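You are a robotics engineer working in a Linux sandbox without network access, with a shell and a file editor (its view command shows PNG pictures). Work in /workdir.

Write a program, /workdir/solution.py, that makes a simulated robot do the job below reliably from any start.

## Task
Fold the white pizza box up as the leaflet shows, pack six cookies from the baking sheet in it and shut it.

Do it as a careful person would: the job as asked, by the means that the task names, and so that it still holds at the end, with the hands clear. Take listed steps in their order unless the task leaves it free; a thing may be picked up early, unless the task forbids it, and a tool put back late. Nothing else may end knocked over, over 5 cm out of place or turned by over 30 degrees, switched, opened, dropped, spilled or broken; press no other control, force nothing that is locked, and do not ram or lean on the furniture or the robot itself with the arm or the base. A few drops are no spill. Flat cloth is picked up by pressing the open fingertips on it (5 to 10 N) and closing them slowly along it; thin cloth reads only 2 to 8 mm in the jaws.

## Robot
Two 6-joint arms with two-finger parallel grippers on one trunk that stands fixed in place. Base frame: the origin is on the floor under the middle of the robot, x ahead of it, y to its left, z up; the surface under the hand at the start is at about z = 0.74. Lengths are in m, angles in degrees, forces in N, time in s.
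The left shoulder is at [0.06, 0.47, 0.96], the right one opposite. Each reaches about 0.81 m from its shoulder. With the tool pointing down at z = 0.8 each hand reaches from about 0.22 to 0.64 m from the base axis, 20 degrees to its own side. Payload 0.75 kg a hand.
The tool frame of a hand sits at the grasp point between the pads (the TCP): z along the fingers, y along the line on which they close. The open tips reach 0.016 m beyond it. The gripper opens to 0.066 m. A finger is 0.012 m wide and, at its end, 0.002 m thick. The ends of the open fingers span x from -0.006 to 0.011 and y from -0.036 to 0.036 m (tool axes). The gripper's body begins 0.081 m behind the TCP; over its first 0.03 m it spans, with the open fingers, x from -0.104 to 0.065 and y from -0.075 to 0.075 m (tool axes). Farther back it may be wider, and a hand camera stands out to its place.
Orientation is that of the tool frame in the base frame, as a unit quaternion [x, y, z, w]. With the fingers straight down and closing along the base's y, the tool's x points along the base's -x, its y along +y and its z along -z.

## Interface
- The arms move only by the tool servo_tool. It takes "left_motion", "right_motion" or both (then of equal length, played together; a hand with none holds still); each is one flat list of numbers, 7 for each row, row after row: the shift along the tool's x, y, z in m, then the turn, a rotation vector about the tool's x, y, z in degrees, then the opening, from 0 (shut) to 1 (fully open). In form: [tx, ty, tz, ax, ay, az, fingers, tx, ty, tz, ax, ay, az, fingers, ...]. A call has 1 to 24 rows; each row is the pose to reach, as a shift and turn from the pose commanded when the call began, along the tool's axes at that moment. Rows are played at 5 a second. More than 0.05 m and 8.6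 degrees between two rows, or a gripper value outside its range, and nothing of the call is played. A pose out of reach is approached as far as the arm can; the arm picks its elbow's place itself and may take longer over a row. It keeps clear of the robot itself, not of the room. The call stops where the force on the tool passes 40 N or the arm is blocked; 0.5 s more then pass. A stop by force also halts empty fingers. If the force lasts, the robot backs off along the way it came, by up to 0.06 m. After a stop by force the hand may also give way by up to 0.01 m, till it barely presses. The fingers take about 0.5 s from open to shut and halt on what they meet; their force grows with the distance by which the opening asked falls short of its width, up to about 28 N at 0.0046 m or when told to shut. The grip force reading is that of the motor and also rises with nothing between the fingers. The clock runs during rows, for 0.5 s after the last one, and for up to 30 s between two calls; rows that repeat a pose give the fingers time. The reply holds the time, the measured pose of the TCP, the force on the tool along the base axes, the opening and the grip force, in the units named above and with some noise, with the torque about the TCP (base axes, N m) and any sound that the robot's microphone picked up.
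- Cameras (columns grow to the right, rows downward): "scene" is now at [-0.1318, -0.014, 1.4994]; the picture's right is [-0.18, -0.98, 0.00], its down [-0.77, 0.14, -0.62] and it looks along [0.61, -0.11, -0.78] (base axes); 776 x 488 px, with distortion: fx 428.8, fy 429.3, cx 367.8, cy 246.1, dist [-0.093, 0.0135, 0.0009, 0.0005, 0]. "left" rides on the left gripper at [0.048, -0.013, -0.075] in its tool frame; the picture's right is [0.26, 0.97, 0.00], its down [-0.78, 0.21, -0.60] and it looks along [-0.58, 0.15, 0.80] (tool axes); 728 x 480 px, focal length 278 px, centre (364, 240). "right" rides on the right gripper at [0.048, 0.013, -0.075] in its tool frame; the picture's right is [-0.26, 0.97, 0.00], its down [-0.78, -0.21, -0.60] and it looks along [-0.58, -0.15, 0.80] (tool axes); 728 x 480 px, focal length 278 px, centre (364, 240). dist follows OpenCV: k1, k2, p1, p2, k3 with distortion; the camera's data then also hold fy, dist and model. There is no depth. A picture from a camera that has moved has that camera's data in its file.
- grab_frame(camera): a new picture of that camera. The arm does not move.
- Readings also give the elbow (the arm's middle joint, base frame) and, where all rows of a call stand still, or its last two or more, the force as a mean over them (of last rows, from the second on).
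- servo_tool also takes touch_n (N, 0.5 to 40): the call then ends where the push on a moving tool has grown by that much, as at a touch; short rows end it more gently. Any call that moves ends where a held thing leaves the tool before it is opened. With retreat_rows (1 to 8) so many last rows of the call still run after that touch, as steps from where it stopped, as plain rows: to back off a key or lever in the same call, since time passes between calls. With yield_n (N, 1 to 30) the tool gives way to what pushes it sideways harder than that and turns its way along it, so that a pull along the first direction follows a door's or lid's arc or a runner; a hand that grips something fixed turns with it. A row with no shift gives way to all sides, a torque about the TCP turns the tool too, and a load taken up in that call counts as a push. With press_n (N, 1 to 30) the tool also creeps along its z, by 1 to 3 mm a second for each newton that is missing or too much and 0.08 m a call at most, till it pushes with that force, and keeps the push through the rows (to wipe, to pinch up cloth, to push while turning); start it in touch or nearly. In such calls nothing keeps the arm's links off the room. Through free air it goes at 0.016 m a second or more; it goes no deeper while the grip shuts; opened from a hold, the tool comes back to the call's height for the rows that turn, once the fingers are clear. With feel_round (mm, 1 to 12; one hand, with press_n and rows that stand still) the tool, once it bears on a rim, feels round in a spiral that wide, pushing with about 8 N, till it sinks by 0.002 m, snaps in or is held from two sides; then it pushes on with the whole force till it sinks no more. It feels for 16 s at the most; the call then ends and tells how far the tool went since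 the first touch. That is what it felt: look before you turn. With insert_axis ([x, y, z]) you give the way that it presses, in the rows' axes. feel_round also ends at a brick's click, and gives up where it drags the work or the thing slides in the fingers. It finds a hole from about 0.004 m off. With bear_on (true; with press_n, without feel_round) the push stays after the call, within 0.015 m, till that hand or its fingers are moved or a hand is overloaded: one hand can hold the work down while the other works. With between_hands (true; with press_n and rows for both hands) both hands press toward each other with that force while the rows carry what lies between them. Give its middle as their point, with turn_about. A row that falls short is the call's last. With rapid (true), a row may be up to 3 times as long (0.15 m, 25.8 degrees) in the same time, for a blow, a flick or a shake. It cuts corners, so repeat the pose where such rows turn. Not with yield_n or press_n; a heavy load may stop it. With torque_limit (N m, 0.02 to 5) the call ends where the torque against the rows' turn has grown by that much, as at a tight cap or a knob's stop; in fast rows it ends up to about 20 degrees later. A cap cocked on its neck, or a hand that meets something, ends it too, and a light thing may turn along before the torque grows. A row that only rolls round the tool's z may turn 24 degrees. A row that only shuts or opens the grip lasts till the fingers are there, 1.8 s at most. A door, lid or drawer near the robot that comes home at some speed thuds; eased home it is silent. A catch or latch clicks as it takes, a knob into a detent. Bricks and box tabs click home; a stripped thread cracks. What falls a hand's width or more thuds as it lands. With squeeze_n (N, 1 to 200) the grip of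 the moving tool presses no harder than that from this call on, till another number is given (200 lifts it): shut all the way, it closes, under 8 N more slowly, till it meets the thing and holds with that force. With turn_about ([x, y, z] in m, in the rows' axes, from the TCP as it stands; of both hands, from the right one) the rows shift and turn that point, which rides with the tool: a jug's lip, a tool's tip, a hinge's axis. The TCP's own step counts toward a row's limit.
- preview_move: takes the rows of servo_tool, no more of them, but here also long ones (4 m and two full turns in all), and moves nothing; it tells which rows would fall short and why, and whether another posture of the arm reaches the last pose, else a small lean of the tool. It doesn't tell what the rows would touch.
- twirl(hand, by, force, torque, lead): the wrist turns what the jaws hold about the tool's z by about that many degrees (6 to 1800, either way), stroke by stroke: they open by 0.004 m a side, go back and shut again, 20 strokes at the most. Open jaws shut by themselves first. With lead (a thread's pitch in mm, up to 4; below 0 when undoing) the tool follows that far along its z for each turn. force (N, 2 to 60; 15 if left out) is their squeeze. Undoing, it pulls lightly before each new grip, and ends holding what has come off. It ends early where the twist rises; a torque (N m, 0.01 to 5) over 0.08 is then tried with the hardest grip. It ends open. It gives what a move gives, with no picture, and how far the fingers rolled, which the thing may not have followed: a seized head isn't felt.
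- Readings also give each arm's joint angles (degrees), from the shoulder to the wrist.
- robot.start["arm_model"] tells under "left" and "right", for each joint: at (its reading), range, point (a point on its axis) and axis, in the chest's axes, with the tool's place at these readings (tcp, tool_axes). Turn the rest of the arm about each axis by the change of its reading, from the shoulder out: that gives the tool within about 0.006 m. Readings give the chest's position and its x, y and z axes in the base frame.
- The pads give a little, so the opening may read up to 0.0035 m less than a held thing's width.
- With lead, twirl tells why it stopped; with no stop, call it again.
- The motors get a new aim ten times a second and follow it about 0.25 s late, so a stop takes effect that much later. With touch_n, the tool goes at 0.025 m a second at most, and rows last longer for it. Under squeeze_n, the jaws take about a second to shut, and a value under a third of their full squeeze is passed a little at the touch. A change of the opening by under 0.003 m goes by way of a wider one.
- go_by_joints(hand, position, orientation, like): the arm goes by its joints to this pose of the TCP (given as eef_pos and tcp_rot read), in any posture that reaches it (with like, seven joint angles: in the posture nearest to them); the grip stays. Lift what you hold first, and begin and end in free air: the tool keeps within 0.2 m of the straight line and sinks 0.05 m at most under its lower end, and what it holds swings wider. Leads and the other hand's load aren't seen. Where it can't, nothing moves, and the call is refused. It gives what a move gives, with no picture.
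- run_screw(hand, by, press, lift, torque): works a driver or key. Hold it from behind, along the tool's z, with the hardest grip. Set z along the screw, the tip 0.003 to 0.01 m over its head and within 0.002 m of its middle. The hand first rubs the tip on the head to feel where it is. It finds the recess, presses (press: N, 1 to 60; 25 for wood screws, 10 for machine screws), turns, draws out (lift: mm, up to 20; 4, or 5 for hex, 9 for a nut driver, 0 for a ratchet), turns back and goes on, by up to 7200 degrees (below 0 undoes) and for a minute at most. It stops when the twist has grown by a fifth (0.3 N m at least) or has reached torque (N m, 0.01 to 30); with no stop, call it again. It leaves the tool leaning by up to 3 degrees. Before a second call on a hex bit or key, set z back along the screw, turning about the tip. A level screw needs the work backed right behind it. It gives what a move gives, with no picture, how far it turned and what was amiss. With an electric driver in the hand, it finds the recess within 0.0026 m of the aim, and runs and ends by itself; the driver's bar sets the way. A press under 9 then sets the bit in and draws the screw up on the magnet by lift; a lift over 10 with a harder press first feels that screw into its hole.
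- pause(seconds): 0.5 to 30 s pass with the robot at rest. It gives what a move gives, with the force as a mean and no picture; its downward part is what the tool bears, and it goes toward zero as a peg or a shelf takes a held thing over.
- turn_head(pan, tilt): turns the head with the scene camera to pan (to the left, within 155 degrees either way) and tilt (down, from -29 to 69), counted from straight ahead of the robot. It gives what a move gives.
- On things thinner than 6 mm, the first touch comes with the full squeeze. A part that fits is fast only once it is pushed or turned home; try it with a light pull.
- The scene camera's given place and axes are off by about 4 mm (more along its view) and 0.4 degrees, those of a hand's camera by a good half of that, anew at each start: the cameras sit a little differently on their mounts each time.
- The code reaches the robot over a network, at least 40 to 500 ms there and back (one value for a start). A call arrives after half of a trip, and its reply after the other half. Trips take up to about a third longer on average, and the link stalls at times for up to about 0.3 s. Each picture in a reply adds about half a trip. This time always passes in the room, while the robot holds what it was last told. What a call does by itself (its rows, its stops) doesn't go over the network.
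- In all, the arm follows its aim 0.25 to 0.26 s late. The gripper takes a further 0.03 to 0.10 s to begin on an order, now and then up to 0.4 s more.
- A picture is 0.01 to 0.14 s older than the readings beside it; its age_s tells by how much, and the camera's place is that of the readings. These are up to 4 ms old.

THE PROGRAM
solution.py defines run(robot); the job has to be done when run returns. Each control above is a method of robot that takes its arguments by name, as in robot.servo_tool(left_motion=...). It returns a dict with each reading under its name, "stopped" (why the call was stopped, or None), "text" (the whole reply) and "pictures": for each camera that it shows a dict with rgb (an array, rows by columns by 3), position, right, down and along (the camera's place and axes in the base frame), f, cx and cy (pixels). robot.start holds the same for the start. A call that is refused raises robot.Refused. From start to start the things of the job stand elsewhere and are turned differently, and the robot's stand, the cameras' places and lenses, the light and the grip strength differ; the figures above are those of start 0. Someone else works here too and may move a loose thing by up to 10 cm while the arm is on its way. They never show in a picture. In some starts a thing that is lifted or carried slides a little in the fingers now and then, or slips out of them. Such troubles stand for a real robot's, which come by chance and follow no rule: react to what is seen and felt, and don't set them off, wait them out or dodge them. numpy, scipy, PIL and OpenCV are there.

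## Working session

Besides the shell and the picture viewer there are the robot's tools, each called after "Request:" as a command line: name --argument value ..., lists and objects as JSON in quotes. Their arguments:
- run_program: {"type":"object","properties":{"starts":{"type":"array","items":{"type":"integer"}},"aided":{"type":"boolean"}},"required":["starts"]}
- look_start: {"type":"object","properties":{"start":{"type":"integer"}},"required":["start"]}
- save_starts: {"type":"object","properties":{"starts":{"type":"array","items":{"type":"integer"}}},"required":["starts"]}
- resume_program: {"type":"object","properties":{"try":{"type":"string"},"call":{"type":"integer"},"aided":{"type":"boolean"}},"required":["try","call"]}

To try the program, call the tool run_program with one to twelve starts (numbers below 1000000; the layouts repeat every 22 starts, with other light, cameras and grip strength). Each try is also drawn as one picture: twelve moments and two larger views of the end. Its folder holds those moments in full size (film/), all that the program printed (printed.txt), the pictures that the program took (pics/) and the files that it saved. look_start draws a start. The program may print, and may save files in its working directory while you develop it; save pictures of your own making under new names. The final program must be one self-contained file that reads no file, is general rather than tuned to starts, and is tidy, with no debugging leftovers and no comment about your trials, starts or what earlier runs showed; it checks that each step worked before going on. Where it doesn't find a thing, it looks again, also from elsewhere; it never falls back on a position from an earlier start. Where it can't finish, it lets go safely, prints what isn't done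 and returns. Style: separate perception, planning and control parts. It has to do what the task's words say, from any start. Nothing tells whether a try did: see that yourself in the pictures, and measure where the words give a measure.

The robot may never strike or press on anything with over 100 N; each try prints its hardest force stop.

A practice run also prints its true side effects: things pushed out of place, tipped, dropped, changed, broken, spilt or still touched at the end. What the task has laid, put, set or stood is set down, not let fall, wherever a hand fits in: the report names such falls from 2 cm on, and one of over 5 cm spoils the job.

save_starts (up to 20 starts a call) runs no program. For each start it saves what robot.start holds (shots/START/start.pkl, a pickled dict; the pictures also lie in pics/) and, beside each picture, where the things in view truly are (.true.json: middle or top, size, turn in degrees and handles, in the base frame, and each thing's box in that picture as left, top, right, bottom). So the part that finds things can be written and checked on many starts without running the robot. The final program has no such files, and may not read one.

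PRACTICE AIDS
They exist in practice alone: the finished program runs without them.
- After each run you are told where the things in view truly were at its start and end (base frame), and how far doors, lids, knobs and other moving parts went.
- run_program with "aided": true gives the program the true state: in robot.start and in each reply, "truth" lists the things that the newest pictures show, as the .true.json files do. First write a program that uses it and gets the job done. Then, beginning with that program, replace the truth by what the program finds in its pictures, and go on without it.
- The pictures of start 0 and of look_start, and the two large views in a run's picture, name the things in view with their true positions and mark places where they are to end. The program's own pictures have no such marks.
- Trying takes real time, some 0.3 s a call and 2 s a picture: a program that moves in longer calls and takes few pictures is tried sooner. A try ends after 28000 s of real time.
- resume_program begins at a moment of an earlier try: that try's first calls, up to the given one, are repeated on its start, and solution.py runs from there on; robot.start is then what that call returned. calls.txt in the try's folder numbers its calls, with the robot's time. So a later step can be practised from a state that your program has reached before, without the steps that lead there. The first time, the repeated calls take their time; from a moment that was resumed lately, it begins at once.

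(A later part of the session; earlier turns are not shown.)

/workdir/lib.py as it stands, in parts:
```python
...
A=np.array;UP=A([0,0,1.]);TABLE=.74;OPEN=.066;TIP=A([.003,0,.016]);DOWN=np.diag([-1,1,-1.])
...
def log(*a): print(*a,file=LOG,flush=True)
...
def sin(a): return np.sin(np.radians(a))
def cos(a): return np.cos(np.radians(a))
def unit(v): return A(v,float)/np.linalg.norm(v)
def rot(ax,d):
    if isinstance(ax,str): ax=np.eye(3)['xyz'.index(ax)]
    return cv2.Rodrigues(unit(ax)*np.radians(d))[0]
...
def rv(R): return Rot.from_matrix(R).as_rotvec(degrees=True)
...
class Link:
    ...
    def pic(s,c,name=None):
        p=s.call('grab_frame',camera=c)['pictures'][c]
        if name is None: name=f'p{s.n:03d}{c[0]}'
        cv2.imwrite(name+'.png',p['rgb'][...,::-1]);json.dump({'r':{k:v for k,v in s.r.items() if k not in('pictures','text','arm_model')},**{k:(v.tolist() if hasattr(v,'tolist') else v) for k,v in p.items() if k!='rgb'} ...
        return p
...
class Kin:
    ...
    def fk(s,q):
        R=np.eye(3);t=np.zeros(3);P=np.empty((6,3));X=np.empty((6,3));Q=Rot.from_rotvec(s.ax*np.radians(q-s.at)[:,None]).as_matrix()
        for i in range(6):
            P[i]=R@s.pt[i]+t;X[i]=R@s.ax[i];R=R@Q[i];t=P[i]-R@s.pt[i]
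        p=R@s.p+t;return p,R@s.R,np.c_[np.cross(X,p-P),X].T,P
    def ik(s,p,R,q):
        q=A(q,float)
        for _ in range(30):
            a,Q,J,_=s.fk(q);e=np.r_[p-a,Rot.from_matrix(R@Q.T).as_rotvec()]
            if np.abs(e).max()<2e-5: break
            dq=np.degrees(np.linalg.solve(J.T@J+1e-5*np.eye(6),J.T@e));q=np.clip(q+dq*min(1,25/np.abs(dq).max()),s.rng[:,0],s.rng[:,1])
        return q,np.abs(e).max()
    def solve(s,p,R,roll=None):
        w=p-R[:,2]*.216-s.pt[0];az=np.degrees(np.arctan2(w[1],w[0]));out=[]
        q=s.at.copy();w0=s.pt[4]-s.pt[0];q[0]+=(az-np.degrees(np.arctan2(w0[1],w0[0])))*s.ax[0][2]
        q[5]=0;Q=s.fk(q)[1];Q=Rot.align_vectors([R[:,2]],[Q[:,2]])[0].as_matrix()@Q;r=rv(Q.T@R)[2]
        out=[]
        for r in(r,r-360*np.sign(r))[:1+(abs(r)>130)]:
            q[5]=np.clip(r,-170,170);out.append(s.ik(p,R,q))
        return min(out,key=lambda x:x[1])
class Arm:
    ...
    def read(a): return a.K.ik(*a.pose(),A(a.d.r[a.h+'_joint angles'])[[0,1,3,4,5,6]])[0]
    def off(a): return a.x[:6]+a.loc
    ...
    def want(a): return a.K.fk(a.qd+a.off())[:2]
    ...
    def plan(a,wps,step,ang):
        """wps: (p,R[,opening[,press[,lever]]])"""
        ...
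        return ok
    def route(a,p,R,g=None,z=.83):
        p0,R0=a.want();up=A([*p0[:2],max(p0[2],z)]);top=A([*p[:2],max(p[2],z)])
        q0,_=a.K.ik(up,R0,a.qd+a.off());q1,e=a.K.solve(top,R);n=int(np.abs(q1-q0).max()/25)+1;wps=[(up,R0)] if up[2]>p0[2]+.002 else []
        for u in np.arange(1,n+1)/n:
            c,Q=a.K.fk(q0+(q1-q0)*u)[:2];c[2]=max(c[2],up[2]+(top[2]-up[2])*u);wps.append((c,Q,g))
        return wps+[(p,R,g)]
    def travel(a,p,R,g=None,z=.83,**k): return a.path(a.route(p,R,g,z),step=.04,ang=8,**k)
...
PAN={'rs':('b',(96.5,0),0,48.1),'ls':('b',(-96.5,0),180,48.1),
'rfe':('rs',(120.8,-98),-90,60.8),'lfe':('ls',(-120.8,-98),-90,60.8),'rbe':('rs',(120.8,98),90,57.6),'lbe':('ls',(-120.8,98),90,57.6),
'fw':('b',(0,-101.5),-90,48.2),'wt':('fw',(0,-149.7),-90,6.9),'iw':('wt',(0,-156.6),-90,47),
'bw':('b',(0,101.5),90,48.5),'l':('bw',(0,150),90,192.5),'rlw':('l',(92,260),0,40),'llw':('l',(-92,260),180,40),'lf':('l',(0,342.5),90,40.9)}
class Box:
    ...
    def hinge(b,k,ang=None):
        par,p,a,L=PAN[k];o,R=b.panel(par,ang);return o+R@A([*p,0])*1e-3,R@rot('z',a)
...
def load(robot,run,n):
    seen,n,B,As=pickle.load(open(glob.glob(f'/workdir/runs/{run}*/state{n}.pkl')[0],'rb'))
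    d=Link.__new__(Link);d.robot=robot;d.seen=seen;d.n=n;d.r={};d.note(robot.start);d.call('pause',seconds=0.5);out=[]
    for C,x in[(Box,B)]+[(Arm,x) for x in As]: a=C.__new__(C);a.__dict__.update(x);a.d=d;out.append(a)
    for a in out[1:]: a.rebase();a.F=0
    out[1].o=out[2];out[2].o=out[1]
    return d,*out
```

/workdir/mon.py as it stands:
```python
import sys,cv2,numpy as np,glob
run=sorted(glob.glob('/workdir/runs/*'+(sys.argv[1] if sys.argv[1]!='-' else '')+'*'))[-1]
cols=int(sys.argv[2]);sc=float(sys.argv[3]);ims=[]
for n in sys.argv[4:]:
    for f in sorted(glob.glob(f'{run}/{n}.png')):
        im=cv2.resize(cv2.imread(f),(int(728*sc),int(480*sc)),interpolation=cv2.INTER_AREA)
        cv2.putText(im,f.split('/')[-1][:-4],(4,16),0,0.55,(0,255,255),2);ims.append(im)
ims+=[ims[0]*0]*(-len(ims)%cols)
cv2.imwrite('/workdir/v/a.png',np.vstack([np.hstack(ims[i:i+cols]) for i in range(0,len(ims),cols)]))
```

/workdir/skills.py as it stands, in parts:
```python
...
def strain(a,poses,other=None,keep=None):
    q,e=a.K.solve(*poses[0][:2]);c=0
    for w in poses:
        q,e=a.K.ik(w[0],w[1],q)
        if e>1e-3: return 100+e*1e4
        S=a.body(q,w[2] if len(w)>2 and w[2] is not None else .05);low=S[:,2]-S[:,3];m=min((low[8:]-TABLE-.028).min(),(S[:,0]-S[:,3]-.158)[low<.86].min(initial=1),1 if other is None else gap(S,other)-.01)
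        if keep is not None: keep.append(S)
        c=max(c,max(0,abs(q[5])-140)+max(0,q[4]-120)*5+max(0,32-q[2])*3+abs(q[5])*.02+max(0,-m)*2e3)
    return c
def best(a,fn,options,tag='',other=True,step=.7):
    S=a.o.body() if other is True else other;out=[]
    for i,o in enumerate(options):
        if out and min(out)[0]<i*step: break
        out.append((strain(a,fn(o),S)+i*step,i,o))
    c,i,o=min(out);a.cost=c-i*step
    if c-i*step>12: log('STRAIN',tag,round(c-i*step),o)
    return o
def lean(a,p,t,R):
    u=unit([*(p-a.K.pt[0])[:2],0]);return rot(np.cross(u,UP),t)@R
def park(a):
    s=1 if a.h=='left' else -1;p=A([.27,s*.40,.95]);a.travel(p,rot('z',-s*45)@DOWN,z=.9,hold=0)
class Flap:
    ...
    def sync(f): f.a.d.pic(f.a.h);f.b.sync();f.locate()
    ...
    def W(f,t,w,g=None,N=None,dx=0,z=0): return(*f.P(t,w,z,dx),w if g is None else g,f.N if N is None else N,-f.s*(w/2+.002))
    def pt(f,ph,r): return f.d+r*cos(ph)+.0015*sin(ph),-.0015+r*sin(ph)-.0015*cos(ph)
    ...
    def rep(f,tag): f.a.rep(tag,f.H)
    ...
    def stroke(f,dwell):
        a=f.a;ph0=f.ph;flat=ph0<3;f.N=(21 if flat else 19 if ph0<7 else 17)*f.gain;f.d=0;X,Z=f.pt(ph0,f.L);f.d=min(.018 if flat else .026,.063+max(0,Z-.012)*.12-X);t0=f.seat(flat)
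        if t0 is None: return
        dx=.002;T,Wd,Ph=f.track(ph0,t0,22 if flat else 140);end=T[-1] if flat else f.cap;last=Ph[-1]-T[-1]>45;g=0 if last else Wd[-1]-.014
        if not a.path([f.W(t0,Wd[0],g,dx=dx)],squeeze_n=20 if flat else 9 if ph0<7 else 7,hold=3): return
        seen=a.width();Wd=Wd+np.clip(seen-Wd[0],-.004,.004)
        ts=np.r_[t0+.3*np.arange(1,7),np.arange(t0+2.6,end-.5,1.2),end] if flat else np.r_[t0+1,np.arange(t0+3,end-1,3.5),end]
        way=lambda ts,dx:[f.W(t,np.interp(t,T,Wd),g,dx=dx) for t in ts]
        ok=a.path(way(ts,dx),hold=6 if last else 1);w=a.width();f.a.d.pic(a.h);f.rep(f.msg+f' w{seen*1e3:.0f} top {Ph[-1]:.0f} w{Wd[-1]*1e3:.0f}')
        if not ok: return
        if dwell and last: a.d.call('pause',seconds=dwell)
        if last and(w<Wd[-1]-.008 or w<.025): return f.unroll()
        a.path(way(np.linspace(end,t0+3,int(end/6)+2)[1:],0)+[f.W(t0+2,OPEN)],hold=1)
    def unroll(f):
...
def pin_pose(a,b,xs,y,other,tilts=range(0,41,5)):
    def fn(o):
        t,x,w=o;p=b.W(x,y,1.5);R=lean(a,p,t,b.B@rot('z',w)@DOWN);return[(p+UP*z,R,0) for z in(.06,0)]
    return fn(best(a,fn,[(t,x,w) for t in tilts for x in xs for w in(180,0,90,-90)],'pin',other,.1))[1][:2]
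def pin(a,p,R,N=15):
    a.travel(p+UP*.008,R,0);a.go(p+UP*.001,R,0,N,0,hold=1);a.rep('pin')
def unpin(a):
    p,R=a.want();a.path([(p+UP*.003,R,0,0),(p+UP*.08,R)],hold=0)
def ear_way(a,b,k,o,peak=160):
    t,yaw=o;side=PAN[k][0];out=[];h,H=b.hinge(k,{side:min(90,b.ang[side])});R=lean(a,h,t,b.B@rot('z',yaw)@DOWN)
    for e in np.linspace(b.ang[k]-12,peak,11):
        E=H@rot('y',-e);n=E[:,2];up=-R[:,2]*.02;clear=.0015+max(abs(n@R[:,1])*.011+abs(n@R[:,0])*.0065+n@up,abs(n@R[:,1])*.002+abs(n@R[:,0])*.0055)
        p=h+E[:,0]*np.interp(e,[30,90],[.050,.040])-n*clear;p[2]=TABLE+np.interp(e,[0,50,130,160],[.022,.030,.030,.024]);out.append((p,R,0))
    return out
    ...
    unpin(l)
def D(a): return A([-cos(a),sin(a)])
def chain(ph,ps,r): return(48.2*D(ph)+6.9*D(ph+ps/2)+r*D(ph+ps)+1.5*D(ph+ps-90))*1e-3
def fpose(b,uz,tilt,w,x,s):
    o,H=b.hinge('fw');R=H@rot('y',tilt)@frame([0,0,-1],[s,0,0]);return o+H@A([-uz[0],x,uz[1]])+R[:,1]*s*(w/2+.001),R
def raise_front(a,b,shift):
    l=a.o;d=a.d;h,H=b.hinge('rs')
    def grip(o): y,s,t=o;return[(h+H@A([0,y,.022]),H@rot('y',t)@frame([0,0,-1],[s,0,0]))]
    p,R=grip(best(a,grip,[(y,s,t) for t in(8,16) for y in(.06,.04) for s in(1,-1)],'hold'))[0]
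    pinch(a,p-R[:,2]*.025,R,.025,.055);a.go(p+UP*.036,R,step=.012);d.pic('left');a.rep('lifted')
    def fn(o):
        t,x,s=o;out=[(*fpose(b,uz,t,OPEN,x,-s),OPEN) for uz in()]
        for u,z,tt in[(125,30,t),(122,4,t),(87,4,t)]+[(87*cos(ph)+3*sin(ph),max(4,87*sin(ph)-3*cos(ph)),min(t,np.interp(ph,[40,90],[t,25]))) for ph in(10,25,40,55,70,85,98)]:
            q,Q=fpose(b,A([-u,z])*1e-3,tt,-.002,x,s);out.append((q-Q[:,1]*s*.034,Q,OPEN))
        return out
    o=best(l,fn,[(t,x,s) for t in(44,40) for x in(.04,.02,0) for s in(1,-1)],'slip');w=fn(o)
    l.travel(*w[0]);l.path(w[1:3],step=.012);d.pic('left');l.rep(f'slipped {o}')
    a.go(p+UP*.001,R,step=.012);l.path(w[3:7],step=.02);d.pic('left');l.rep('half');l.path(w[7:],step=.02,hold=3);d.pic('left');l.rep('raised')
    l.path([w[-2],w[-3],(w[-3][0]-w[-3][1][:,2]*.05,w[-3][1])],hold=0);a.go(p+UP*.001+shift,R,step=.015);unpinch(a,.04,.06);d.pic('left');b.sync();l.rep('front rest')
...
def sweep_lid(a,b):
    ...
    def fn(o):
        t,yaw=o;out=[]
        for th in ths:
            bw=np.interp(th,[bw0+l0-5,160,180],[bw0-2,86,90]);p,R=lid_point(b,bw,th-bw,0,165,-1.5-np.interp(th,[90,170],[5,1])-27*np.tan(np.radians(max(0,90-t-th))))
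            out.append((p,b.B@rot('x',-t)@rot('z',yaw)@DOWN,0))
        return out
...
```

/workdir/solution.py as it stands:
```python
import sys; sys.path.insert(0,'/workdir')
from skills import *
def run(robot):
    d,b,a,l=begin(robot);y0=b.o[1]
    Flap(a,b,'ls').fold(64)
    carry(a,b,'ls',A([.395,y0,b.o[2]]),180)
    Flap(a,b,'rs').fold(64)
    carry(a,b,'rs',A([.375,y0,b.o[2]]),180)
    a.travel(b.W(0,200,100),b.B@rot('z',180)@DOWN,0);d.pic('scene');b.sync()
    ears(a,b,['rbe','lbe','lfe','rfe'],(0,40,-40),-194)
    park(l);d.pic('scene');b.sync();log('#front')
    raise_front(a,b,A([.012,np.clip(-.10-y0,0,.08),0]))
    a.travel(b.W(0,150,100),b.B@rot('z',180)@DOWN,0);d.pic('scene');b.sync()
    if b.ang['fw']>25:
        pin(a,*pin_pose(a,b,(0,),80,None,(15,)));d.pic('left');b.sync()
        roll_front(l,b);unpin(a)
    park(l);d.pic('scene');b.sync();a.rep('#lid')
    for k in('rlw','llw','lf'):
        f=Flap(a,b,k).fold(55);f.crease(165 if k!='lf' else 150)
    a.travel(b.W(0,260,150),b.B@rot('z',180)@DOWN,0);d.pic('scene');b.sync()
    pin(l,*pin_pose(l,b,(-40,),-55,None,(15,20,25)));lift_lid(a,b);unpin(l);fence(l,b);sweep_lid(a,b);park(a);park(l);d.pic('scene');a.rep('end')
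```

```bash
cd /workdir && sed -i 's/pin_pose(l,b,(-40,),-55,None,(15,20,25))/pin_pose(l,b,(0,30),-50,None,(15,20,25,30,35))/' solution.py && sed -i 's/th-bw,0,165,/th-bw,0,np.interp(th,[60,120],[165,140]),/' skills.py
```

```text
(no output)
```

Request:
run_program --starts '[4,17]' --aided true

```text
start 4: the program crashed; ended at 296 s after 175 calls; force stops 1, the hardest at 40 N; side effects: cookie box inner is still touched; cookie box right side is still touched; picture: runs/042_start4/film.png
truly, at the start (base frame, m): white pizza box middle [0.381, -0.119, 0.741], turned 179.0 degrees; cookie middle [0.47, 0.293, 0.753], turned -70.0 degrees; white pizza box inside top [0.381, -0.121, 0.743], turned 179.0 degrees; cookie middle [0.306, 0.292, 0.753], turned 90.0 degrees; cookie middle [0.307, 0.212, 0.753], turned 140.0 degrees; cookie middle [0.388, 0.293, 0.753], turned -170.0 degrees; cookie middle [0.471, 0.213, 0.753], turned -20.0 degrees; cookie middle [0.389, 0.213, 0.753], turned -120.0 degrees; stand pillar middle [0.466, 0.402, 0.789], turned -90.0 degrees; stand pillar middle [0.518, 0.402, 0.789], turned -90.0 degrees; baking sheet middle [0.389, 0.253, 0.742], turned -90.0 degrees; wafer roll middle [0.566, 0.402, 0.783], turned -90.0 degrees; pink ice cream ball middle [0.476, 0.49, 0.771], turned -20.0 degrees; wafer roll middle [0.602, 0.402, 0.783], turned -90.0 degrees; purple ice cream ball middle [0.546, 0.49, 0.771], turned 120.0 degrees; white pizza box right front ear middle [0.263, 0.011, 0.741], turned to -0.0 degrees (shut 90.0, open 0.0)
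truly, at the end (base frame, m): white pizza box middle [0.447, -0.195, 0.757], turned 178.0 degrees; cookie middle [0.47, 0.293, 0.753], turned -70.0 degrees; white pizza box inside top [0.447, -0.197, 0.758], turned 178.0 degrees; cookie middle [0.306, 0.292, 0.753], turned 90.0 degrees; cookie middle [0.307, 0.212, 0.753], turned 140.0 degrees; cookie middle [0.388, 0.293, 0.753], turned -170.0 degrees; cookie middle [0.471, 0.213, 0.753], turned -20.0 degrees; cookie middle [0.389, 0.213, 0.753], turned -120.0 degrees; white pizza box inner wall middle [0.452, -0.026, 0.8], turned to 30.4 degrees (shut 90.0, open 0.0); white pizza box right back ear middle [0.37, -0.294, 0.77], turned to 90.1 degrees (shut 90.0, open 0.0); white pizza box right side middle [0.347, -0.195, 0.78], turned to 81.1 degrees (shut 90.0, open 0.0); white pizza box wall top middle [0.451, -0.044, 0.78], turned to 12.6 degrees (shut 90.0, open 0.0); white pizza box front wall middle [0.451, -0.071, 0.775], turned to 0.5 degrees (shut 90.0, open 0.0); white pizza box right front ear middle [0.356, -0.07, 0.799], turned to 10.6 degrees (shut 90.0, open 0.0); white pizza box back wall middle [0.443, -0.32, 0.742], turned to 8.6 degrees (shut 90.0, open 0.0); white pizza box left front ear middle [0.529, -0.092, 0.804], turned to 64.6 degrees (shut 90.0, open 0.0)
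truly, parts that move: white pizza box right front ear turns from 90 (shut) to 0 (open) degrees: -0 at the start, -0.1 to 10.6 on the way, 10.6 at the end; white pizza box front wall turns from 90 (shut) to 0 (open) degrees: -0 at the start, -0.1 to 2.9 on the way, 0.5 at the end; white pizza box wall top turns from 90 (shut) to 0 (open) degrees: -0 at the start, -0.2 to 12.6 on the way, 12.6 at the end; white pizza box right side turns from 90 (shut) to 0 (open) degrees: 0 at the start, 0 to 133.7 on the way, 81.1 at the end; white pizza box inner wall turns from 90 (shut) to 0 (open) degrees: 0 at the start, 0 to 30.4 on the way, 30.4 at the end; white pizza box left side turns from 90 (shut) to 0 (open) degrees: 0 at the start, 0 to 134.1 on the way, 72.2 at the end; white pizza box left front ear turns from 90 (shut) to 0 (open) degrees: -0 at the start, -0.2 to 122.9 on the way, 64.6 at the end; white pizza box back wall turns from 90 (shut) to 0 (open) degrees: -0 at the start, -0.3 to 8.6 on the way, 8.6 at the end
Traceback (most recent call last):
  File "solution.py", line 12, in run
    raise_front(a,b,A([.012,np.clip(-.10-y0,0,.08),0]))
    ~~~~~~~~~~~^^^^^^^^^^^^^^^^^^^^^^^^^^^^^^^^^^^^^^^^
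  File "/workdir/skills.py", line 155, in raise_front
    a.go(p+UP*.001,R,step=.012);l.path(w[3:7],step=.02);d.pic('left');l.rep('half');l.path(w[7:],step=.02,hold=3);d.pic('left');l.rep('raised')
                                                                                    ~~~~~~^^^^^^^^^^^^^^^^^^^^^^^
  File "/workdir/lib.py", line 102, in path
    raw=a.plan(wps,step,ang);seq=[];p,R=a.cmd
  File "/workdir/lib.py", line 95, in plan
    if e>2e-3: raise Unreachable(f'{a.h} {e:.3f} {f1(qn)} {f1(p1,3)}')
               ^^^^^^^^^^^^^^^^^^^^^^^^^^^^^^^^^^^^^^^^^^^^^^^^^^^^^^^
lib.Unreachable: left 0.063 [56.0 68.1 17.9 15.9 71.8 55.0] [0.393 -0.131 0.842]

start 17: the program crashed; ended at 40 s after 20 calls; force stops 0; side effects: none; picture: runs/042_start17/film.png
truly, at the start (base frame, m): white pizza box middle [0.361, -0.142, 0.741], turned 168.0 degrees; cookie middle [0.332, 0.128, 0.753], turned 124.0 degrees; white pizza box inside top [0.361, -0.144, 0.743], turned 168.0 degrees; cookie middle [0.392, 0.225, 0.753], turned 74.0 degrees; cookie middle [0.313, 0.205, 0.753], turned 174.0 degrees; cookie middle [0.491, 0.167, 0.753], turned -76.0 degrees; cookie middle [0.472, 0.245, 0.753], turned -26.0 degrees; cookie middle [0.411, 0.147, 0.753], turned 24.0 degrees; stand pillar middle [0.466, 0.352, 0.789], turned -90.0 degrees; stand pillar middle [0.518, 0.352, 0.789], turned -90.0 degrees; baking sheet middle [0.402, 0.186, 0.742], turned 104.0 degrees; pink ice cream ball middle [0.476, 0.44, 0.771], turned -20.0 degrees; wafer roll middle [0.566, 0.352, 0.783], turned -90.0 degrees; purple ice cream ball middle [0.546, 0.44, 0.771], turned 120.0 degrees; wafer roll middle [0.602, 0.352, 0.783], turned -90.0 degrees; white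 pizza box right front ear middle [0.269, 0.007, 0.741], turned to -0.0 degrees (shut 90.0, open 0.0)
truly, at the end (base frame, m): white pizza box middle [0.361, -0.142, 0.742], turned 169.0 degrees; cookie middle [0.332, 0.128, 0.753], turned 124.0 degrees; white pizza box inside top [0.361, -0.143, 0.743], turned 169.0 degrees; cookie middle [0.392, 0.225, 0.753], turned 74.0 degrees; cookie middle [0.313, 0.205, 0.753], turned 174.0 degrees; cookie middle [0.491, 0.167, 0.753], turned -76.0 degrees; cookie middle [0.472, 0.245, 0.753], turned -26.0 degrees; cookie middle [0.411, 0.147, 0.753], turned 24.0 degrees; white pizza box front wall middle [0.386, -0.018, 0.742], turned to -0.0 degrees (shut 90.0, open 0.0); white pizza box wall top middle [0.391, 0.008, 0.742], turned to 0.2 degrees (shut 90.0, open 0.0); white pizza box inner wall middle [0.397, 0.035, 0.742], turned to -0.0 degrees (shut 90.0, open 0.0); white pizza box left front ear middle [0.504, -0.041, 0.742], turned to 0.0 degrees (shut 90.0, open 0.0); white pizza box right front ear middle [0.268, 0.007, 0.742], turned to 0.0 degrees (shut 90.0, open 0.0); white pizza box left side middle [0.479, -0.166, 0.742], turned to 0.0 degrees (shut 90.0, open 0.0); white pizza box right side middle [0.243, -0.118, 0.742], turned to 0.0 degrees (shut 90.0, open 0.0); baking sheet middle [0.402, 0.186, 0.742], turned 104.0 degrees
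truly, parts that move: white pizza box right front ear turns from 90 (shut) to 0 (open) degrees: -0 at the start, -0 to -0 on the way, 0 at the end; white pizza box front wall turns from 90 (shut) to 0 (open) degrees: -0 at the start, -0 to -0 on the way, -0 at the end; white pizza box wall top turns from 90 (shut) to 0 (open) degrees: -0 at the start, -0 to 0.2 on the way, 0.2 at the end; white pizza box right side turns from 90 (shut) to 0 (open) degrees: 0 at the start, 0 to 0 on the way, 0 at the end; white pizza box inner wall turns from 90 (shut) to 0 (open) degrees: 0 at the start, 0 to 0 on the way, -0 at the end; white pizza box left side turns from 90 (shut) to 0 (open) degrees: 0 at the start, 0 to 0 on the way, 0 at the end; white pizza box left front ear turns from 90 (shut) to 0 (open) degrees: -0 at the start, -0 to -0 on the way, 0 at the end; white pizza box back wall turns from 90 (shut) to 0 (open) degrees: -0 at the start, -0 to 0.1 on the way, 0 at the end
Traceback (most recent call last):
  File "solution.py", line 4, in run
    d,b,a,l=begin(robot);y0=b.o[1]
            ~~~~~^^^^^^^
  File "/workdir/skills.py", line 201, in begin
    l.touch(*pin_pose(l,b,(0,30),-128,None));park(l)
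                                             ~~~~^^^
  File "/workdir/skills.py", line 23, in park
    s=1 if a.h=='left' else -1;p=A([.27,s*.40,.95]);a.travel(p,rot('z',-s*45)@DOWN,z=.9,hold=0)
                                                    ~~~~~~~~^^^^^^^^^^^^^^^^^^^^^^^^^^^^^^^^^^^
  File "/workdir/lib.py", line 135, in travel
    def travel(a,p,R,g=None,z=.83,**k): return a.path(a.route(p,R,g,z),step=.04,ang=8,**k)
                                               ~~~~~~^^^^^^^^^^^^^^^^^^^^^^^^^^^^^^^^^^^^^
  File "/workdir/lib.py", line 102, in path
    raw=a.plan(wps,step,ang);seq=[];p,R=a.cmd
  File "/workdir/lib.py", line 95, in plan
    if e>2e-3: raise Unreachable(f'{a.h} {e:.3f} {f1(qn)} {f1(p1,3)}')
               ^^^^^^^^^^^^^^^^^^^^^^^^^^^^^^^^^^^^^^^^^^^^^^^^^^^^^^^
lib.Unreachable: left 0.004 [56.7 70.0 2.0 -2.1 112.1 42.5] [0.388 -0.018 0.900]
```

```bash
cd /workdir; ./lg 042 | sed -E 's/ (lbe|rbe)=8[4-8]//g' | grep -v ' ear '
```

```text
== /workdir/runs/042_start17
touch right 0 2.8 [-2 -3 25]
touch left 0 0.5 [-1 1 17]
    if e>2e-3: raise Unreachable(f'{a.h} {e:.3f} {f1(qn)} {f1(p1,3)}')
               ^^^^^^^^^^^^^^^^^^^^^^^^^^^^^^^^^^^^^^^^^^^^^^^^^^^^^^^
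lib.Unreachable: left 0.004 [56.7 70.0 2.0 -2.1 112.1 42.5] [0.388 -0.018 0.900]
== /workdir/runs/042_start4
touch right 0 -0.5 [-7 -7 21]
touch left 0 2.7 [-8 10 21]
29 ls 0 d15 z-0.6 t-2.6 sh[0.6] F26 w61 top 22 w60 r F [5 4 24] w 59.7 15 box[385 -122 741] 178 ls=21
38 ls 5 d15 z-0.3 t-2.3 sh[-0.1] F23 w62 top 61 w55 r F [6 5 15] w 46.9 5 box[374 -125 741] 179 ls=47
47 ls 19 d17 z-0.5 t-1.6 sh[-0.0] F21 w61 top 77 w50 r F [5 4 13] w 43.3 4 box[364 -126 741] 179 ls=66
56 ls 26 d20 z-0.2 t-1.6 sh[-0.1] F23 w60 top 90 w44 r F [3 2 10] w 22.8 2 box[358 -128 741] 179 ls=112
65 ls 59 d26 z-0.5 t-1.6 sh[0.1] F20 w42 top 102 w21 r F [4 4 9] w 12.7 4 box[356 -132 741] 179 ls=134
STOP row 5 right the held thing left the tool; 
70 rest r F [4 4 -1] w 66.0 0 box[331 -137 742] -179 ls=72
74 pinch r F [4 4 8] w 2.0 28 box[340 -135 741] -180 ls=89
77 carried r F [1 2 -3] w 60.1 0 box[399 -117 741] -180 ls=72
85 rs 0 d15 z-0.3 t-2.6 sh[0.8] F27 w60 top 22 w59 r F [7 9 27] w 58.9 17 box[398 -117 741] -180 rs=22 ls=72
94 rs 6 d15 z0.8 t-2.3 sh[0.2] F26 w61 top 63 w53 r F [7 6 17] w 48.0 4 box[400 -117 741] -180 rs=56 ls=72
103 rs 20 d17 z0.6 t-1.6 sh[0.1] F24 w59 top 79 w47 r F [7 5 8] w 41.4 8 box[418 -115 741] 179 rs=63 ls=72
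112 rs 26 d20 z0.3 t-1.6 sh[-0.0] F21 w59 top 90 w43 r F [7 3 11] w 34.2 8 box[432 -117 741] 178 rs=81 ls=72
120 rs 42 d26 z0.6 t-1.6 sh[0.0] F18 w49 top 124 w17 r F [5 3 11] w 9.3 4 box[433 -118 741] 178 rs=134 ls=72
125 rest r F [-1 -1 -2] w 65.9 0 box[445 -123 741] 177 rs=72 ls=72
129 pinch r F [-4 -6 7] w 2.0 28 box[440 -121 741] 177 rs=90 ls=71
132 carried r F [0 -0 -3] w 60.2 0 box[376 -119 741] -179 rs=72 ls=71
136 pin l F [-9 8 24] w 0.0 22 box[378 -121 742] -179
STOP row 7 right the force on the tool passed i
#front
167 pinch r F [2 1 0] w 2.4 28 box[443 -191 742] -179 rbe=90 rs=81 rfe=10 lbe=90 ls=72
169 lifted r F [1 0 -4] w 2.4 28 box[437 -189 762] -178 t9 rbe=90 rs=72 rfe=10 lbe=90
STRAIN slip 178 (44, 0.04, 1)
172 slipped (44, 0.04, 1) l F [-3 3 1] w 65.7 0 box[438 -188 763] -179 t9 rbe=90 rs=72 rfe=10 lfe=65
175 half l F [-3 11 -0] w 65.7 1 box[447 -195 757] 178 t8 iw=30 rbe=90 rs=81 wt=13 rfe=11 bw=9 lfe=65
    if e>2e-3: raise Unreachable(f'{a.h} {e:.3f} {f1(qn)} {f1(p1,3)}')
               ^^^^^^^^^^^^^^^^^^^^^^^^^^^^^^^^^^^^^^^^^^^^^^^^^^^^^^^
lib.Unreachable: left 0.063 [56.0 68.1 17.9 15.9 71.8 55.0] [0.393 -0.131 0.842]
```

```bash
cd /workdir && ./lg 042_start4 | grep ' ear ' | cut -c1-120; python3 mon.py 042_start4 3 0.55 'p15[0-9]*' 'p16[0-9]*' 'p17*'
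```

```text
140 ear rbe (0, 180) 11 r F [-2 -2 2] w 0.1 22 box[382 -122 742] -179 rbe=167 rs=66
142 ear rest r F [0 0 -3] w 0.1 22 box[382 -122 742] -179 rbe=91 rs=66
146 ear lbe (0, 180) 11 r F [-4 -3 0] w 0.1 21 box[382 -123 742] -179 lbe=167 ls=67
148 ear rest r F [0 1 -2] w 0.1 21 box[382 -123 742] -179 lbe=91 ls=66
152 ear lfe (25, 180) 11 r F [-11 2 12] w 0.1 21 box[375 -125 741] 179 lfe=94 ls=92 rs=66
154 ear rest r F [4 6 2] w 13.6 0 box[391 -131 742] -177 lfe=122 ls=89 rs=66
158 ear rfe (0, -90) 11 r F [3 5 -3] w 0.1 0 box[432 -194 742] -177 rfe=10 rs=72 lfe=65 rbe=90
160 ear rest r F [2 1 -2] w 0.1 0 box[435 -191 742] -178 rfe=10 lfe=65 rs=72
```

View /workdir/v/a.png

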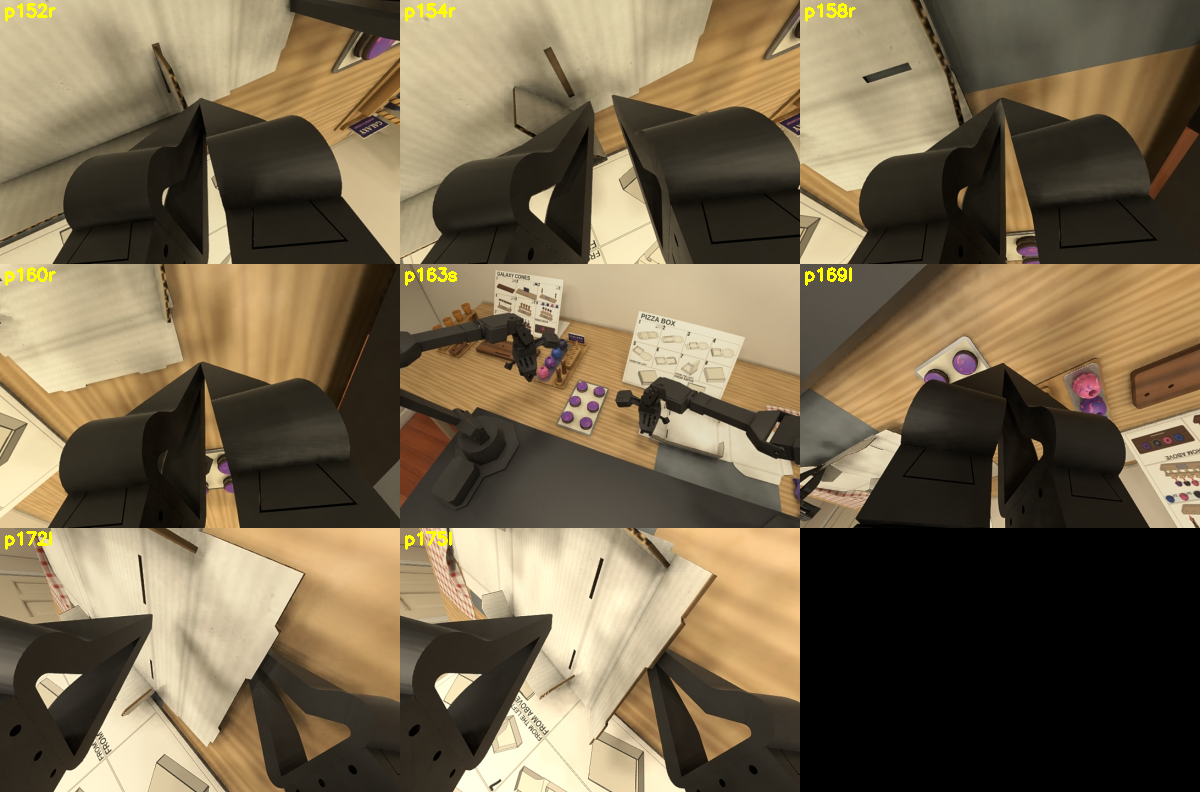

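```bash
cd /workdir && python3 - <<'E'
s=open('lib.py').read()
s=s.replace(s[s.index("    def route(a"):s.index("    def travel(a")],'''    def above(a,p,R,z,q):
        up=A([*p[:2],max(p[2],z)]);u=unit([*(p-a.K.pt[0])[:2],0])
        for back in np.arange(0,.12,.01):
            q1,e=a.K.ik(up-u*back,R,q)
            if e<1e-4 and q1[2]>min(22,q[2]-1): break
        return up-u*back,q1
    def route(a,p,R,g=None,z=.83):
        p0,R0=a.want();up,q0=a.above(p0,R0,z,a.qd+a.off());top,q1=a.above(p,R,z,a.K.solve(p,R)[0])
        n=int(np.abs(q1-q0).max()/25)+1;wps=[(up,R0)] if up[2]>p0[2]+.002 else []
        for u in np.arange(1,n+1)/n:
            q=q0+(q1-q0)*u;c,Q=a.K.fk(q)[:2];wps.append((a.above(c,Q,up[2]+(top[2]-up[2])*u,q)[0],Q,g))
        return wps+[(p,R,g)]
''')
open('lib.py','w').write(s)
s=open('skills.py').read()
s=s.replace(s[s.index('def ear_way'):s.index('def D(a)')],'''def ear_way(a,b,k,o,peak=163):
    t,yaw=o;side=PAN[k][0];out=[];h,H=b.hinge(k,{side:min(90,b.ang[side])});R=lean(a,h,t,b.B@rot('z',yaw)@DOWN)
    for e in np.linspace(b.ang[k]-10,peak,11):
        E=H@rot('y',-e);n=E[:,2];z=np.interp(e,[0,110,160],[.018,.036,.028])
        clear=.0015+max(abs(n@R[:,1])*(.002+.47*u)+abs(n@R[:,0])*(.0055+.1*u)-n@R[:,2]*u*-1*-1 for u in(0,.047-z)) if 0 else .0015+max(abs(n@R[:,1])*(.002+.47*u)+abs(n@R[:,0])*(.0055+.1*u)-n@R[:,2]*u for u in(0,.047-z))
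        p=h+E[:,0]*np.interp(e,[30,90],[.048,.041]);up=H[:,1]*np.sign(H[2,1]);p=p-n*clear;p=p+up*(TABLE+z-p[2])/up[2];out.append((p,R,0))
    return out
EAR=[(t,yaw) for t in range(0,41,5) for yaw in(90,-90)]
def ear(a,b,k,steps=()):
    o=best(a,lambda o:ear_way(a,b,k,o),EAR,k,step=.5);w=ear_way(a,b,k,o)
    a.travel(w[0][0]+UP*.04,w[0][1],0);i=0
    for j in(*steps,11):
        ok=a.path(w[i:j],step=.012,hold=2);a.d.pic(a.h);a.rep(f'ear {k} {o} {j}');i=j
        if not ok: break
    p,R=a.want();a.path(w[-2:5:-1]+[(w[5][0]+UP*.04,R)] if ok else[(p+UP*.05,R)],hold=0);a.d.pic(a.h);b.sync();a.rep('ear rest')
def ears(a,b,ks,xs,y,steps=()):
    l=a.o;keep=[]
    for k in ks: strain(a,ear_way(a,b,k,best(a,lambda o:ear_way(a,b,k,o),EAR,k,None,.5)),None,keep)
    pin(l,*pin_pose(l,b,xs,y,np.vstack(keep)))
    for k in ks:
        for i in range(2):
            if b.ang[k]<76: ear(a,b,k,steps)
    unpin(l)
''')
s=s.replace("clear=.0015+max(abs(n@R[:,1])*(.002+.47*u)+abs(n@R[:,0])*(.0055+.1*u)-n@R[:,2]*u*-1*-1 for u in(0,.047-z)) if 0 else .0015+max","clear=.0015+max")
s=s.replace("way=lambda ts,dx:[f.W(t,np.interp(t,T,Wd),g,dx=dx) for t in ts]","way=lambda ts,dx,k=0:[f.W(t,np.interp(t,T,Wd),g,(f.N+max(0,t)/6*(not flat))*(1 if not k else min(1,.2+t/20)),dx=dx) for t in ts]")
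s=s.replace("[1:],0)+[f.W(t0+2,OPEN)],hold=1)","[1:],0,1)+[f.W(t0+3,Wd[0],g,0,z=.001),f.W(t0+3,OPEN,OPEN,0,z=.001)],hold=1)")
open('skills.py','w').write(s)
s=open('solution.py').read()
s=s.replace("    ears(a,b,['rbe','lbe','lfe','rfe'],(0,40,-40),-194)\n","""    if y0<-.165: ears(a,b,['rbe','lbe','lfe','rfe'],(0,40,-40),-194,(6,))
    else:
        ears(a,b,['rbe','lbe'],(0,40),-150);l.travel(b.W(0,-230,130),lean(l,b.o,15,b.B@rot('z',180)@DOWN),0);ears(l,b,['lfe','rfe'],(0,),80,(6,))
    a.travel(b.W(0,150,100),b.B@rot('z',180)@DOWN,0)
""").replace("[.375,y0","[.37,y0")
open('solution.py','w').write(s)
E
cat > dry.py <<'E'
import sys;sys.path.insert(0,'/workdir')
from skills import *
import lib
lib.LOG=sys.stdout
st=pickle.load(open('shots/4/start.pkl','rb'))
class Rb: start=st
st['truth']=json.load(open('runs/039_start4/p001r.json'))['r']['truth']
d=Link(Rb);b=Box(d);a=Arm(d,'right');l=Arm(d,'left');a.o=l;l.o=a
def path(a,wps,step=.03,ang=7,**k):
    x=a.plan(wps,step,ang)[-1];a.g,a.qd,a.s,a.F,a.side=x[2:];return True
Arm.path=path;Arm.true=Arm.want;Arm.rep=lambda a,t='',B=0:print(t,a.h[0],round(getattr(a,'cost',0)),end=' | ') if 'rest' not in t else 0;Link.pic=lambda *a:0;Box.sync=lambda b:b;Arm.read=lambda a:a.qd
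E
python3 - <<'E'
from dry import *
import skills
e0=skills.ear
def e1(a,b,k,s=()): e0(a,b,k);b.ang[k]=85
skills.ear=e1
for y0 in(-.03,-.16,-.17,-.28):
    print();b.o=A([.37,y0,.7415]);b.B=rot('z',180);b.ang.update(ls=66,rs=66,lfe=0,rfe=0,lbe=0,rbe=0);park(l);a.travel(b.W(0,200,100),b.B@rot('z',180)@DOWN,0)
    if y0<-.165: ears(a,b,['rbe','lbe','lfe','rfe'],(0,40,-40),-194,(6,))
    else:
        ears(a,b,['rbe','lbe'],(0,40),-150);l.travel(b.W(0,-230,130),lean(l,b.o,15,b.B@rot('z',180)@DOWN),0);ears(l,b,['lfe','rfe'],(0,),80,(6,))
    a.travel(b.W(0,150,100),b.B@rot('z',180)@DOWN,0);park(l);raise_front(a,b,A([0,0,0]))
E
```

```text
STRAIN rbe 22 (0, -90)
pin l 1 | STRAIN rbe 22 (0, -90)
ear rbe (0, -90) 11 r 22 | ear lbe (0, -90) 11 r 1 | STRAIN rfe 22 (0, 90)
pin r 1 | ear lfe (5, 90) 11 l 1 | STRAIN rfe 22 (0, 90)
ear rfe (0, 90) 11 l 22 | pinch r 0 | lifted r 0 | slipped (44, 0.04, 1) l 1 | half l 1 | raised l 1 | 
STRAIN rbe 23 (0, -90)
pin l 1 | STRAIN rbe 23 (0, -90)
ear rbe (0, -90) 11 r 23 | ear lbe (0, -90) 11 r 1 | STRAIN rfe 28 (5, 90)
pin r 1 | ear lfe (30, 90) 11 l 1 | STRAIN rfe 28 (5, 90)
ear rfe (5, 90) 11 l 28 | pinch r 0 | lifted r 0 | slipped (44, 0.04, 1) l 1 | half l 1 | raised l 1 | 
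STRAIN rbe 23 (0, -90)
STRAIN rfe 22 (0, -90)
STRAIN pin 28 (40, -40, 180)
pin l 28 | STRAIN rbe 23 (0, -90)
ear rbe (0, -90) 11 r 23 | ear lbe (0, -90) 11 r 1 | ear lfe (15, -90) 11 r 1 | STRAIN rfe 22 (0, -90)
ear rfe (0, -90) 11 r 22 | pinch r 1 | lifted r 1 | slipped (44, 0.04, 1) l 1 | half l 1 | raised l 1 | 
STRAIN rbe 23 (0, -90)
STRAIN rfe 22 (0, -90)
STRAIN pin 26 (40, -40, 180)
pin l 26 | STRAIN rbe 23 (0, -90)
ear rbe (0, -90) 11 r 23 | ear lbe (0, 90) 11 r 2 | ear lfe (0, 90) 11 r 3 | STRAIN rfe 22 (0, -90)
ear rfe (0, -90) 11 r 22 | pinch r 1 | lifted r 1 | STRAIN slip 218 (44, 0, 1)
slipped (44, 0, 1) l 218 | half l 218 | Traceback (most recent call last):
  File "<stdin>", line 11, in <module>
  File "/workdir/skills.py", line 158, in raise_front
    a.go(p+UP*.001,R,step=.012);l.path(w[3:7],step=.02);d.pic('left');l.rep('half');l.path(w[7:],step=.02,hold=3);d.pic('left');l.rep('raised')
                                                                                    ~~~~~~^^^^^^^^^^^^^^^^^^^^^^^
  File "/workdir/dry.py", line 10, in path
    x=a.plan(wps,step,ang)[-1];a.g,a.qd,a.s,a.F,a.side=x[2:];return True
      ~~~~~~^^^^^^^^^^^^^^
  File "/workdir/lib.py", line 95, in plan
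    if e>2e-3: raise Unreachable(f'{a.h} {e:.3f} {f1(qn)} {f1(p1,3)}')
               ^^^^^^^^^^^^^^^^^^^^^^^^^^^^^^^^^^^^^^^^^^^^^^^^^^^^^^^
lib.Unreachable: left 0.084 [59.4 68.7 20.1 17.4 63.5 55.7] [0.370 -0.175 0.841]
```

```bash
cd /workdir && python3 - <<'E'
s=open('skills.py').read()
s=s.replace("o=best(a,lambda o:ear_way(a,b,k,o),EAR,k,step=.5)","o=best(a,lambda o:ear_way(a,b,k,o),ear_options(a,k),k,step=.5)").replace("ear_way(a,b,k,o),EAR,k,None,.5)","ear_way(a,b,k,o),ear_options(a,k),k,None,.5)")
s=s.replace("EAR=[(t,yaw) for t in range(0,41,5) for yaw in(90,-90)]","def ear_options(a,k): return[(t,yaw) for t in range(10*(a.h=='right' and k[1]=='f'),41,5) for yaw in(90,-90)]")
s=s.replace("t,x,s=o;out=[(*fpose(b,uz,t,OPEN,x,-s),OPEN) for uz in()]","top,t,x,s=o;out=[]")
s=s.replace("max(4,87*sin(ph)-3*cos(ph)),min(t,np.interp(ph,[40,90],[t,25]))) for ph in(10,25,40,55,70,85,98)]","max(4,87*sin(ph)-3*cos(ph)),t) for ph in np.linspace(10,top,7)]")
s=s.replace("[(t,x,s) for t in(44,40) for x in(.04,.02,0) for s in(1,-1)],'slip')","[(top,t,x,s) for top in(96,85,75) for t in(44,) for x in(.04,.02) for s in(1,-1)],'slip')")
open('skills.py','w').write(s)
E
cp solution.py main_dev.py; cat > solution.py <<'E'
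import sys; sys.path.insert(0,'/workdir')
from skills import *
def run(robot):
    d=Link(robot);a=Arm(d,'right');l=Arm(d,'left');a.o=l;l.o=a
    for arm,y in((a,-.02),(a,-.25),(a,-.40),(a,-.50),(l,0)):
        arm.travel(A([.33,y,.9]),DOWN)
        for z,yaw,t in[(.745,0,0),(.745,90,0),(.745,180,0),(.77,90,0),(.77,180,0),(.745,90,20),(.745,180,20),(.85,90,0)]:
            R=rot('y',-t)@rot('z',yaw*(1 if arm is a else -1))@DOWN;p0,R0=arm.cmd;p0=p0-R0@TIP;xs=np.arange(.31,.19,-.005)[:24]
            rows=[float(v) for x in xs for v in(*(R0.T@(A([x,y,z])-R@TIP-p0)),*rv(R0.T@R),0)]
            r=robot.preview_move(**{arm.h+'_motion':rows});import re
            m=re.search(r'rows? (\d+)',r['text']);log(arm.h,y,z,yaw,t,xs[int(m.group(1))-1].round(3) if m else None,r['text'][:230] if (z,yaw,t)==(.745,0,0) and y==-.25 else '')
        park(arm)
E
```

```text
(no output)
```

Request:
run_program --starts '[4]'

```text
start 4: the program ran to its end; ended at 32 s after 50 calls; force stops 0; side effects: none; picture: runs/043_start4/film.png
truly, at the start (base frame, m): white pizza box middle [0.381, -0.119, 0.741], turned 179.0 degrees; cookie middle [0.47, 0.293, 0.753], turned -70.0 degrees; white pizza box inside top [0.381, -0.121, 0.743], turned 179.0 degrees; cookie middle [0.306, 0.292, 0.753], turned 90.0 degrees; cookie middle [0.307, 0.212, 0.753], turned 140.0 degrees; cookie middle [0.388, 0.293, 0.753], turned -170.0 degrees; cookie middle [0.471, 0.213, 0.753], turned -20.0 degrees; cookie middle [0.389, 0.213, 0.753], turned -120.0 degrees; stand pillar middle [0.466, 0.402, 0.789], turned -90.0 degrees; stand pillar middle [0.518, 0.402, 0.789], turned -90.0 degrees; baking sheet middle [0.389, 0.253, 0.742], turned -90.0 degrees; wafer roll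 middle [0.566, 0.402, 0.783], turned -90.0 degrees; pink ice cream ball middle [0.476, 0.49, 0.771], turned -20.0 degrees; wafer roll middle [0.602, 0.402, 0.783], turned -90.0 degrees; purple ice cream ball middle [0.546, 0.49, 0.771], turned 120.0 degrees; white pizza box right front ear middle [0.263, 0.011, 0.741], turned to -0.0 degrees (shut 90.0, open 0.0)
truly, at the end (base frame, m): white pizza box middle [0.381, -0.119, 0.741], turned 179.0 degrees; cookie middle [0.47, 0.293, 0.753], turned -70.0 degrees; white pizza box inside top [0.381, -0.121, 0.743], turned 179.0 degrees; cookie middle [0.306, 0.292, 0.753], turned 90.0 degrees; cookie middle [0.307, 0.212, 0.753], turned 140.0 degrees; cookie middle [0.388, 0.293, 0.753], turned -170.0 degrees; cookie middle [0.471, 0.213, 0.753], turned -20.0 degrees; cookie middle [0.389, 0.213, 0.753], turned -120.0 degrees; white pizza box right lid wing middle [0.264, -0.366, 0.741], turned to 0.0 degrees (shut 90.0, open 0.0); white pizza box lid middle [0.375, -0.365, 0.741], turned to 0.0 degrees (shut 90.0, open 0.0); stand pillar middle [0.466, 0.402, 0.789], turned -90.0 degrees; white pizza box lid flap middle [0.372, -0.481, 0.741], turned to 0.0 degrees (shut 90.0, open 0.0); white pizza box right back ear middle [0.257, -0.242, 0.741], turned to 0.0 degrees (shut 90.0, open 0.0); baking sheet middle [0.389, 0.253, 0.742], turned -90.0 degrees; pink ice cream ball middle [0.476, 0.49, 0.771], turned -20.0 degrees; white pizza box back wall middle [0.378, -0.245, 0.741], turned to -0.0 degrees (shut 90.0, open 0.0)
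truly, parts that move: white pizza box right front ear turns from 90 (shut) to 0 (open) degrees: -0 at the start, -0 to -0 on the way, -0 at the end; white pizza box front wall turns from 90 (shut) to 0 (open) degrees: -0 at the start, -0 to -0 on the way, -0 at the end; white pizza box wall top turns from 90 (shut) to 0 (open) degrees: -0 at the start, -0 to -0 on the way, -0 at the end; white pizza box inner wall turns from 90 (shut) to 0 (open) degrees: 0 at the start, 0 to 0 on the way, 0 at the end; white pizza box right side turns from 90 (shut) to 0 (open) degrees: 0 at the start, 0 to 0 on the way, 0 at the end; white pizza box left front ear turns from 90 (shut) to 0 (open) degrees: -0 at the start, -0 to -0 on the way, -0 at the end; white pizza box left side turns from 90 (shut) to 0 (open) degrees: 0 at the start, 0 to 0 on the way, 0 at the end; white pizza box right lid wing turns from 90 (shut) to 0 (open) degrees: 0 at the start, 0 to 0 on the way, 0 at the end
```

```bash
cd /workdir && cut -c1-260 runs/043*/log.txt | paste -sd'|'; tail -3 runs/043*/printed.txt
```

```text
right -0.02 0.745 0 0 0.225 |right -0.02 0.745 90 0 0.25 |right -0.02 0.745 180 0 0.31 |right -0.02 0.77 90 0 0.23 |right -0.02 0.77 180 0 0.31 |right -0.02 0.745 90 20 0.285 |right -0.02 0.745 180 20 0.31 |right -0.02 0.85 90 0 None |right -0.25 0.745 0 0 0.225 right hand would fall short: row 18, 19, 20, 21, 22, 23, 24 (row 18: the arm would meet the robot's body; short by 0.007 m and 0.0 degrees; no clear posture reaches the last pose from here; it does with the tool turned by [0.0, 15|right -0.25 0.745 90 0 0.245 |right -0.25 0.745 180 0 0.31 |right -0.25 0.77 90 0 0.23 |right -0.25 0.77 180 0 0.31 |right -0.25 0.745 90 20 0.28 |right -0.25 0.745 180 20 0.31 |right -0.25 0.85 90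 0 None |right -0.4 0.745 0 0 0.225 |right -0.4 0.745 90 0 0.245 |right -0.4 0.745 180 0 0.31 |right -0.4 0.77 90 0 0.23 |right -0.4 0.77 180 0 0.31 |right -0.4 0.745 90 20 0.285 |right -0.4 0.745 180 20 0.31 |right -0.4 0.85 90 0 0.2 |right -0.5 0.745 0 0 0.225 |right -0.5 0.745 90 0 0.245 |right -0.5 0.745 180 0 0.28 |right -0.5 0.77 90 0 0.24 |right -0.5 0.77 180 0 0.27 |right -0.5 0.745 90 20 0.31 |right -0.5 0.745 180 20 0.31 |right -0.5 0.85 90 0 0.21 |left 0 0.745 0 0 0.225 |left 0 0.745 90 0 0.245 |left 0 0.745 180 0 0.2 |left 0 0.77 90 0 0.23 |left 0 0.77 180 0 0.2 |left 0 0.745 90 20 0.28 |left 0 0.745 180 20 0.31 |left 0 0.85 90 0 None 
```

```bash
cd /workdir
sed -i 's/-.158)\[low<.86\]/-.163)[low<.85]/' skills.py && cp main_dev.py solution.py && sed -i 's/\[.37,y0/[.385,y0/; s/y0=b.o\[1\]/y0=b.o[1];y0=y0 if y0>-.145 else min(y0,-.19)/' solution.py && cp solution.py main_dev.py
```

```text
(no output)
```

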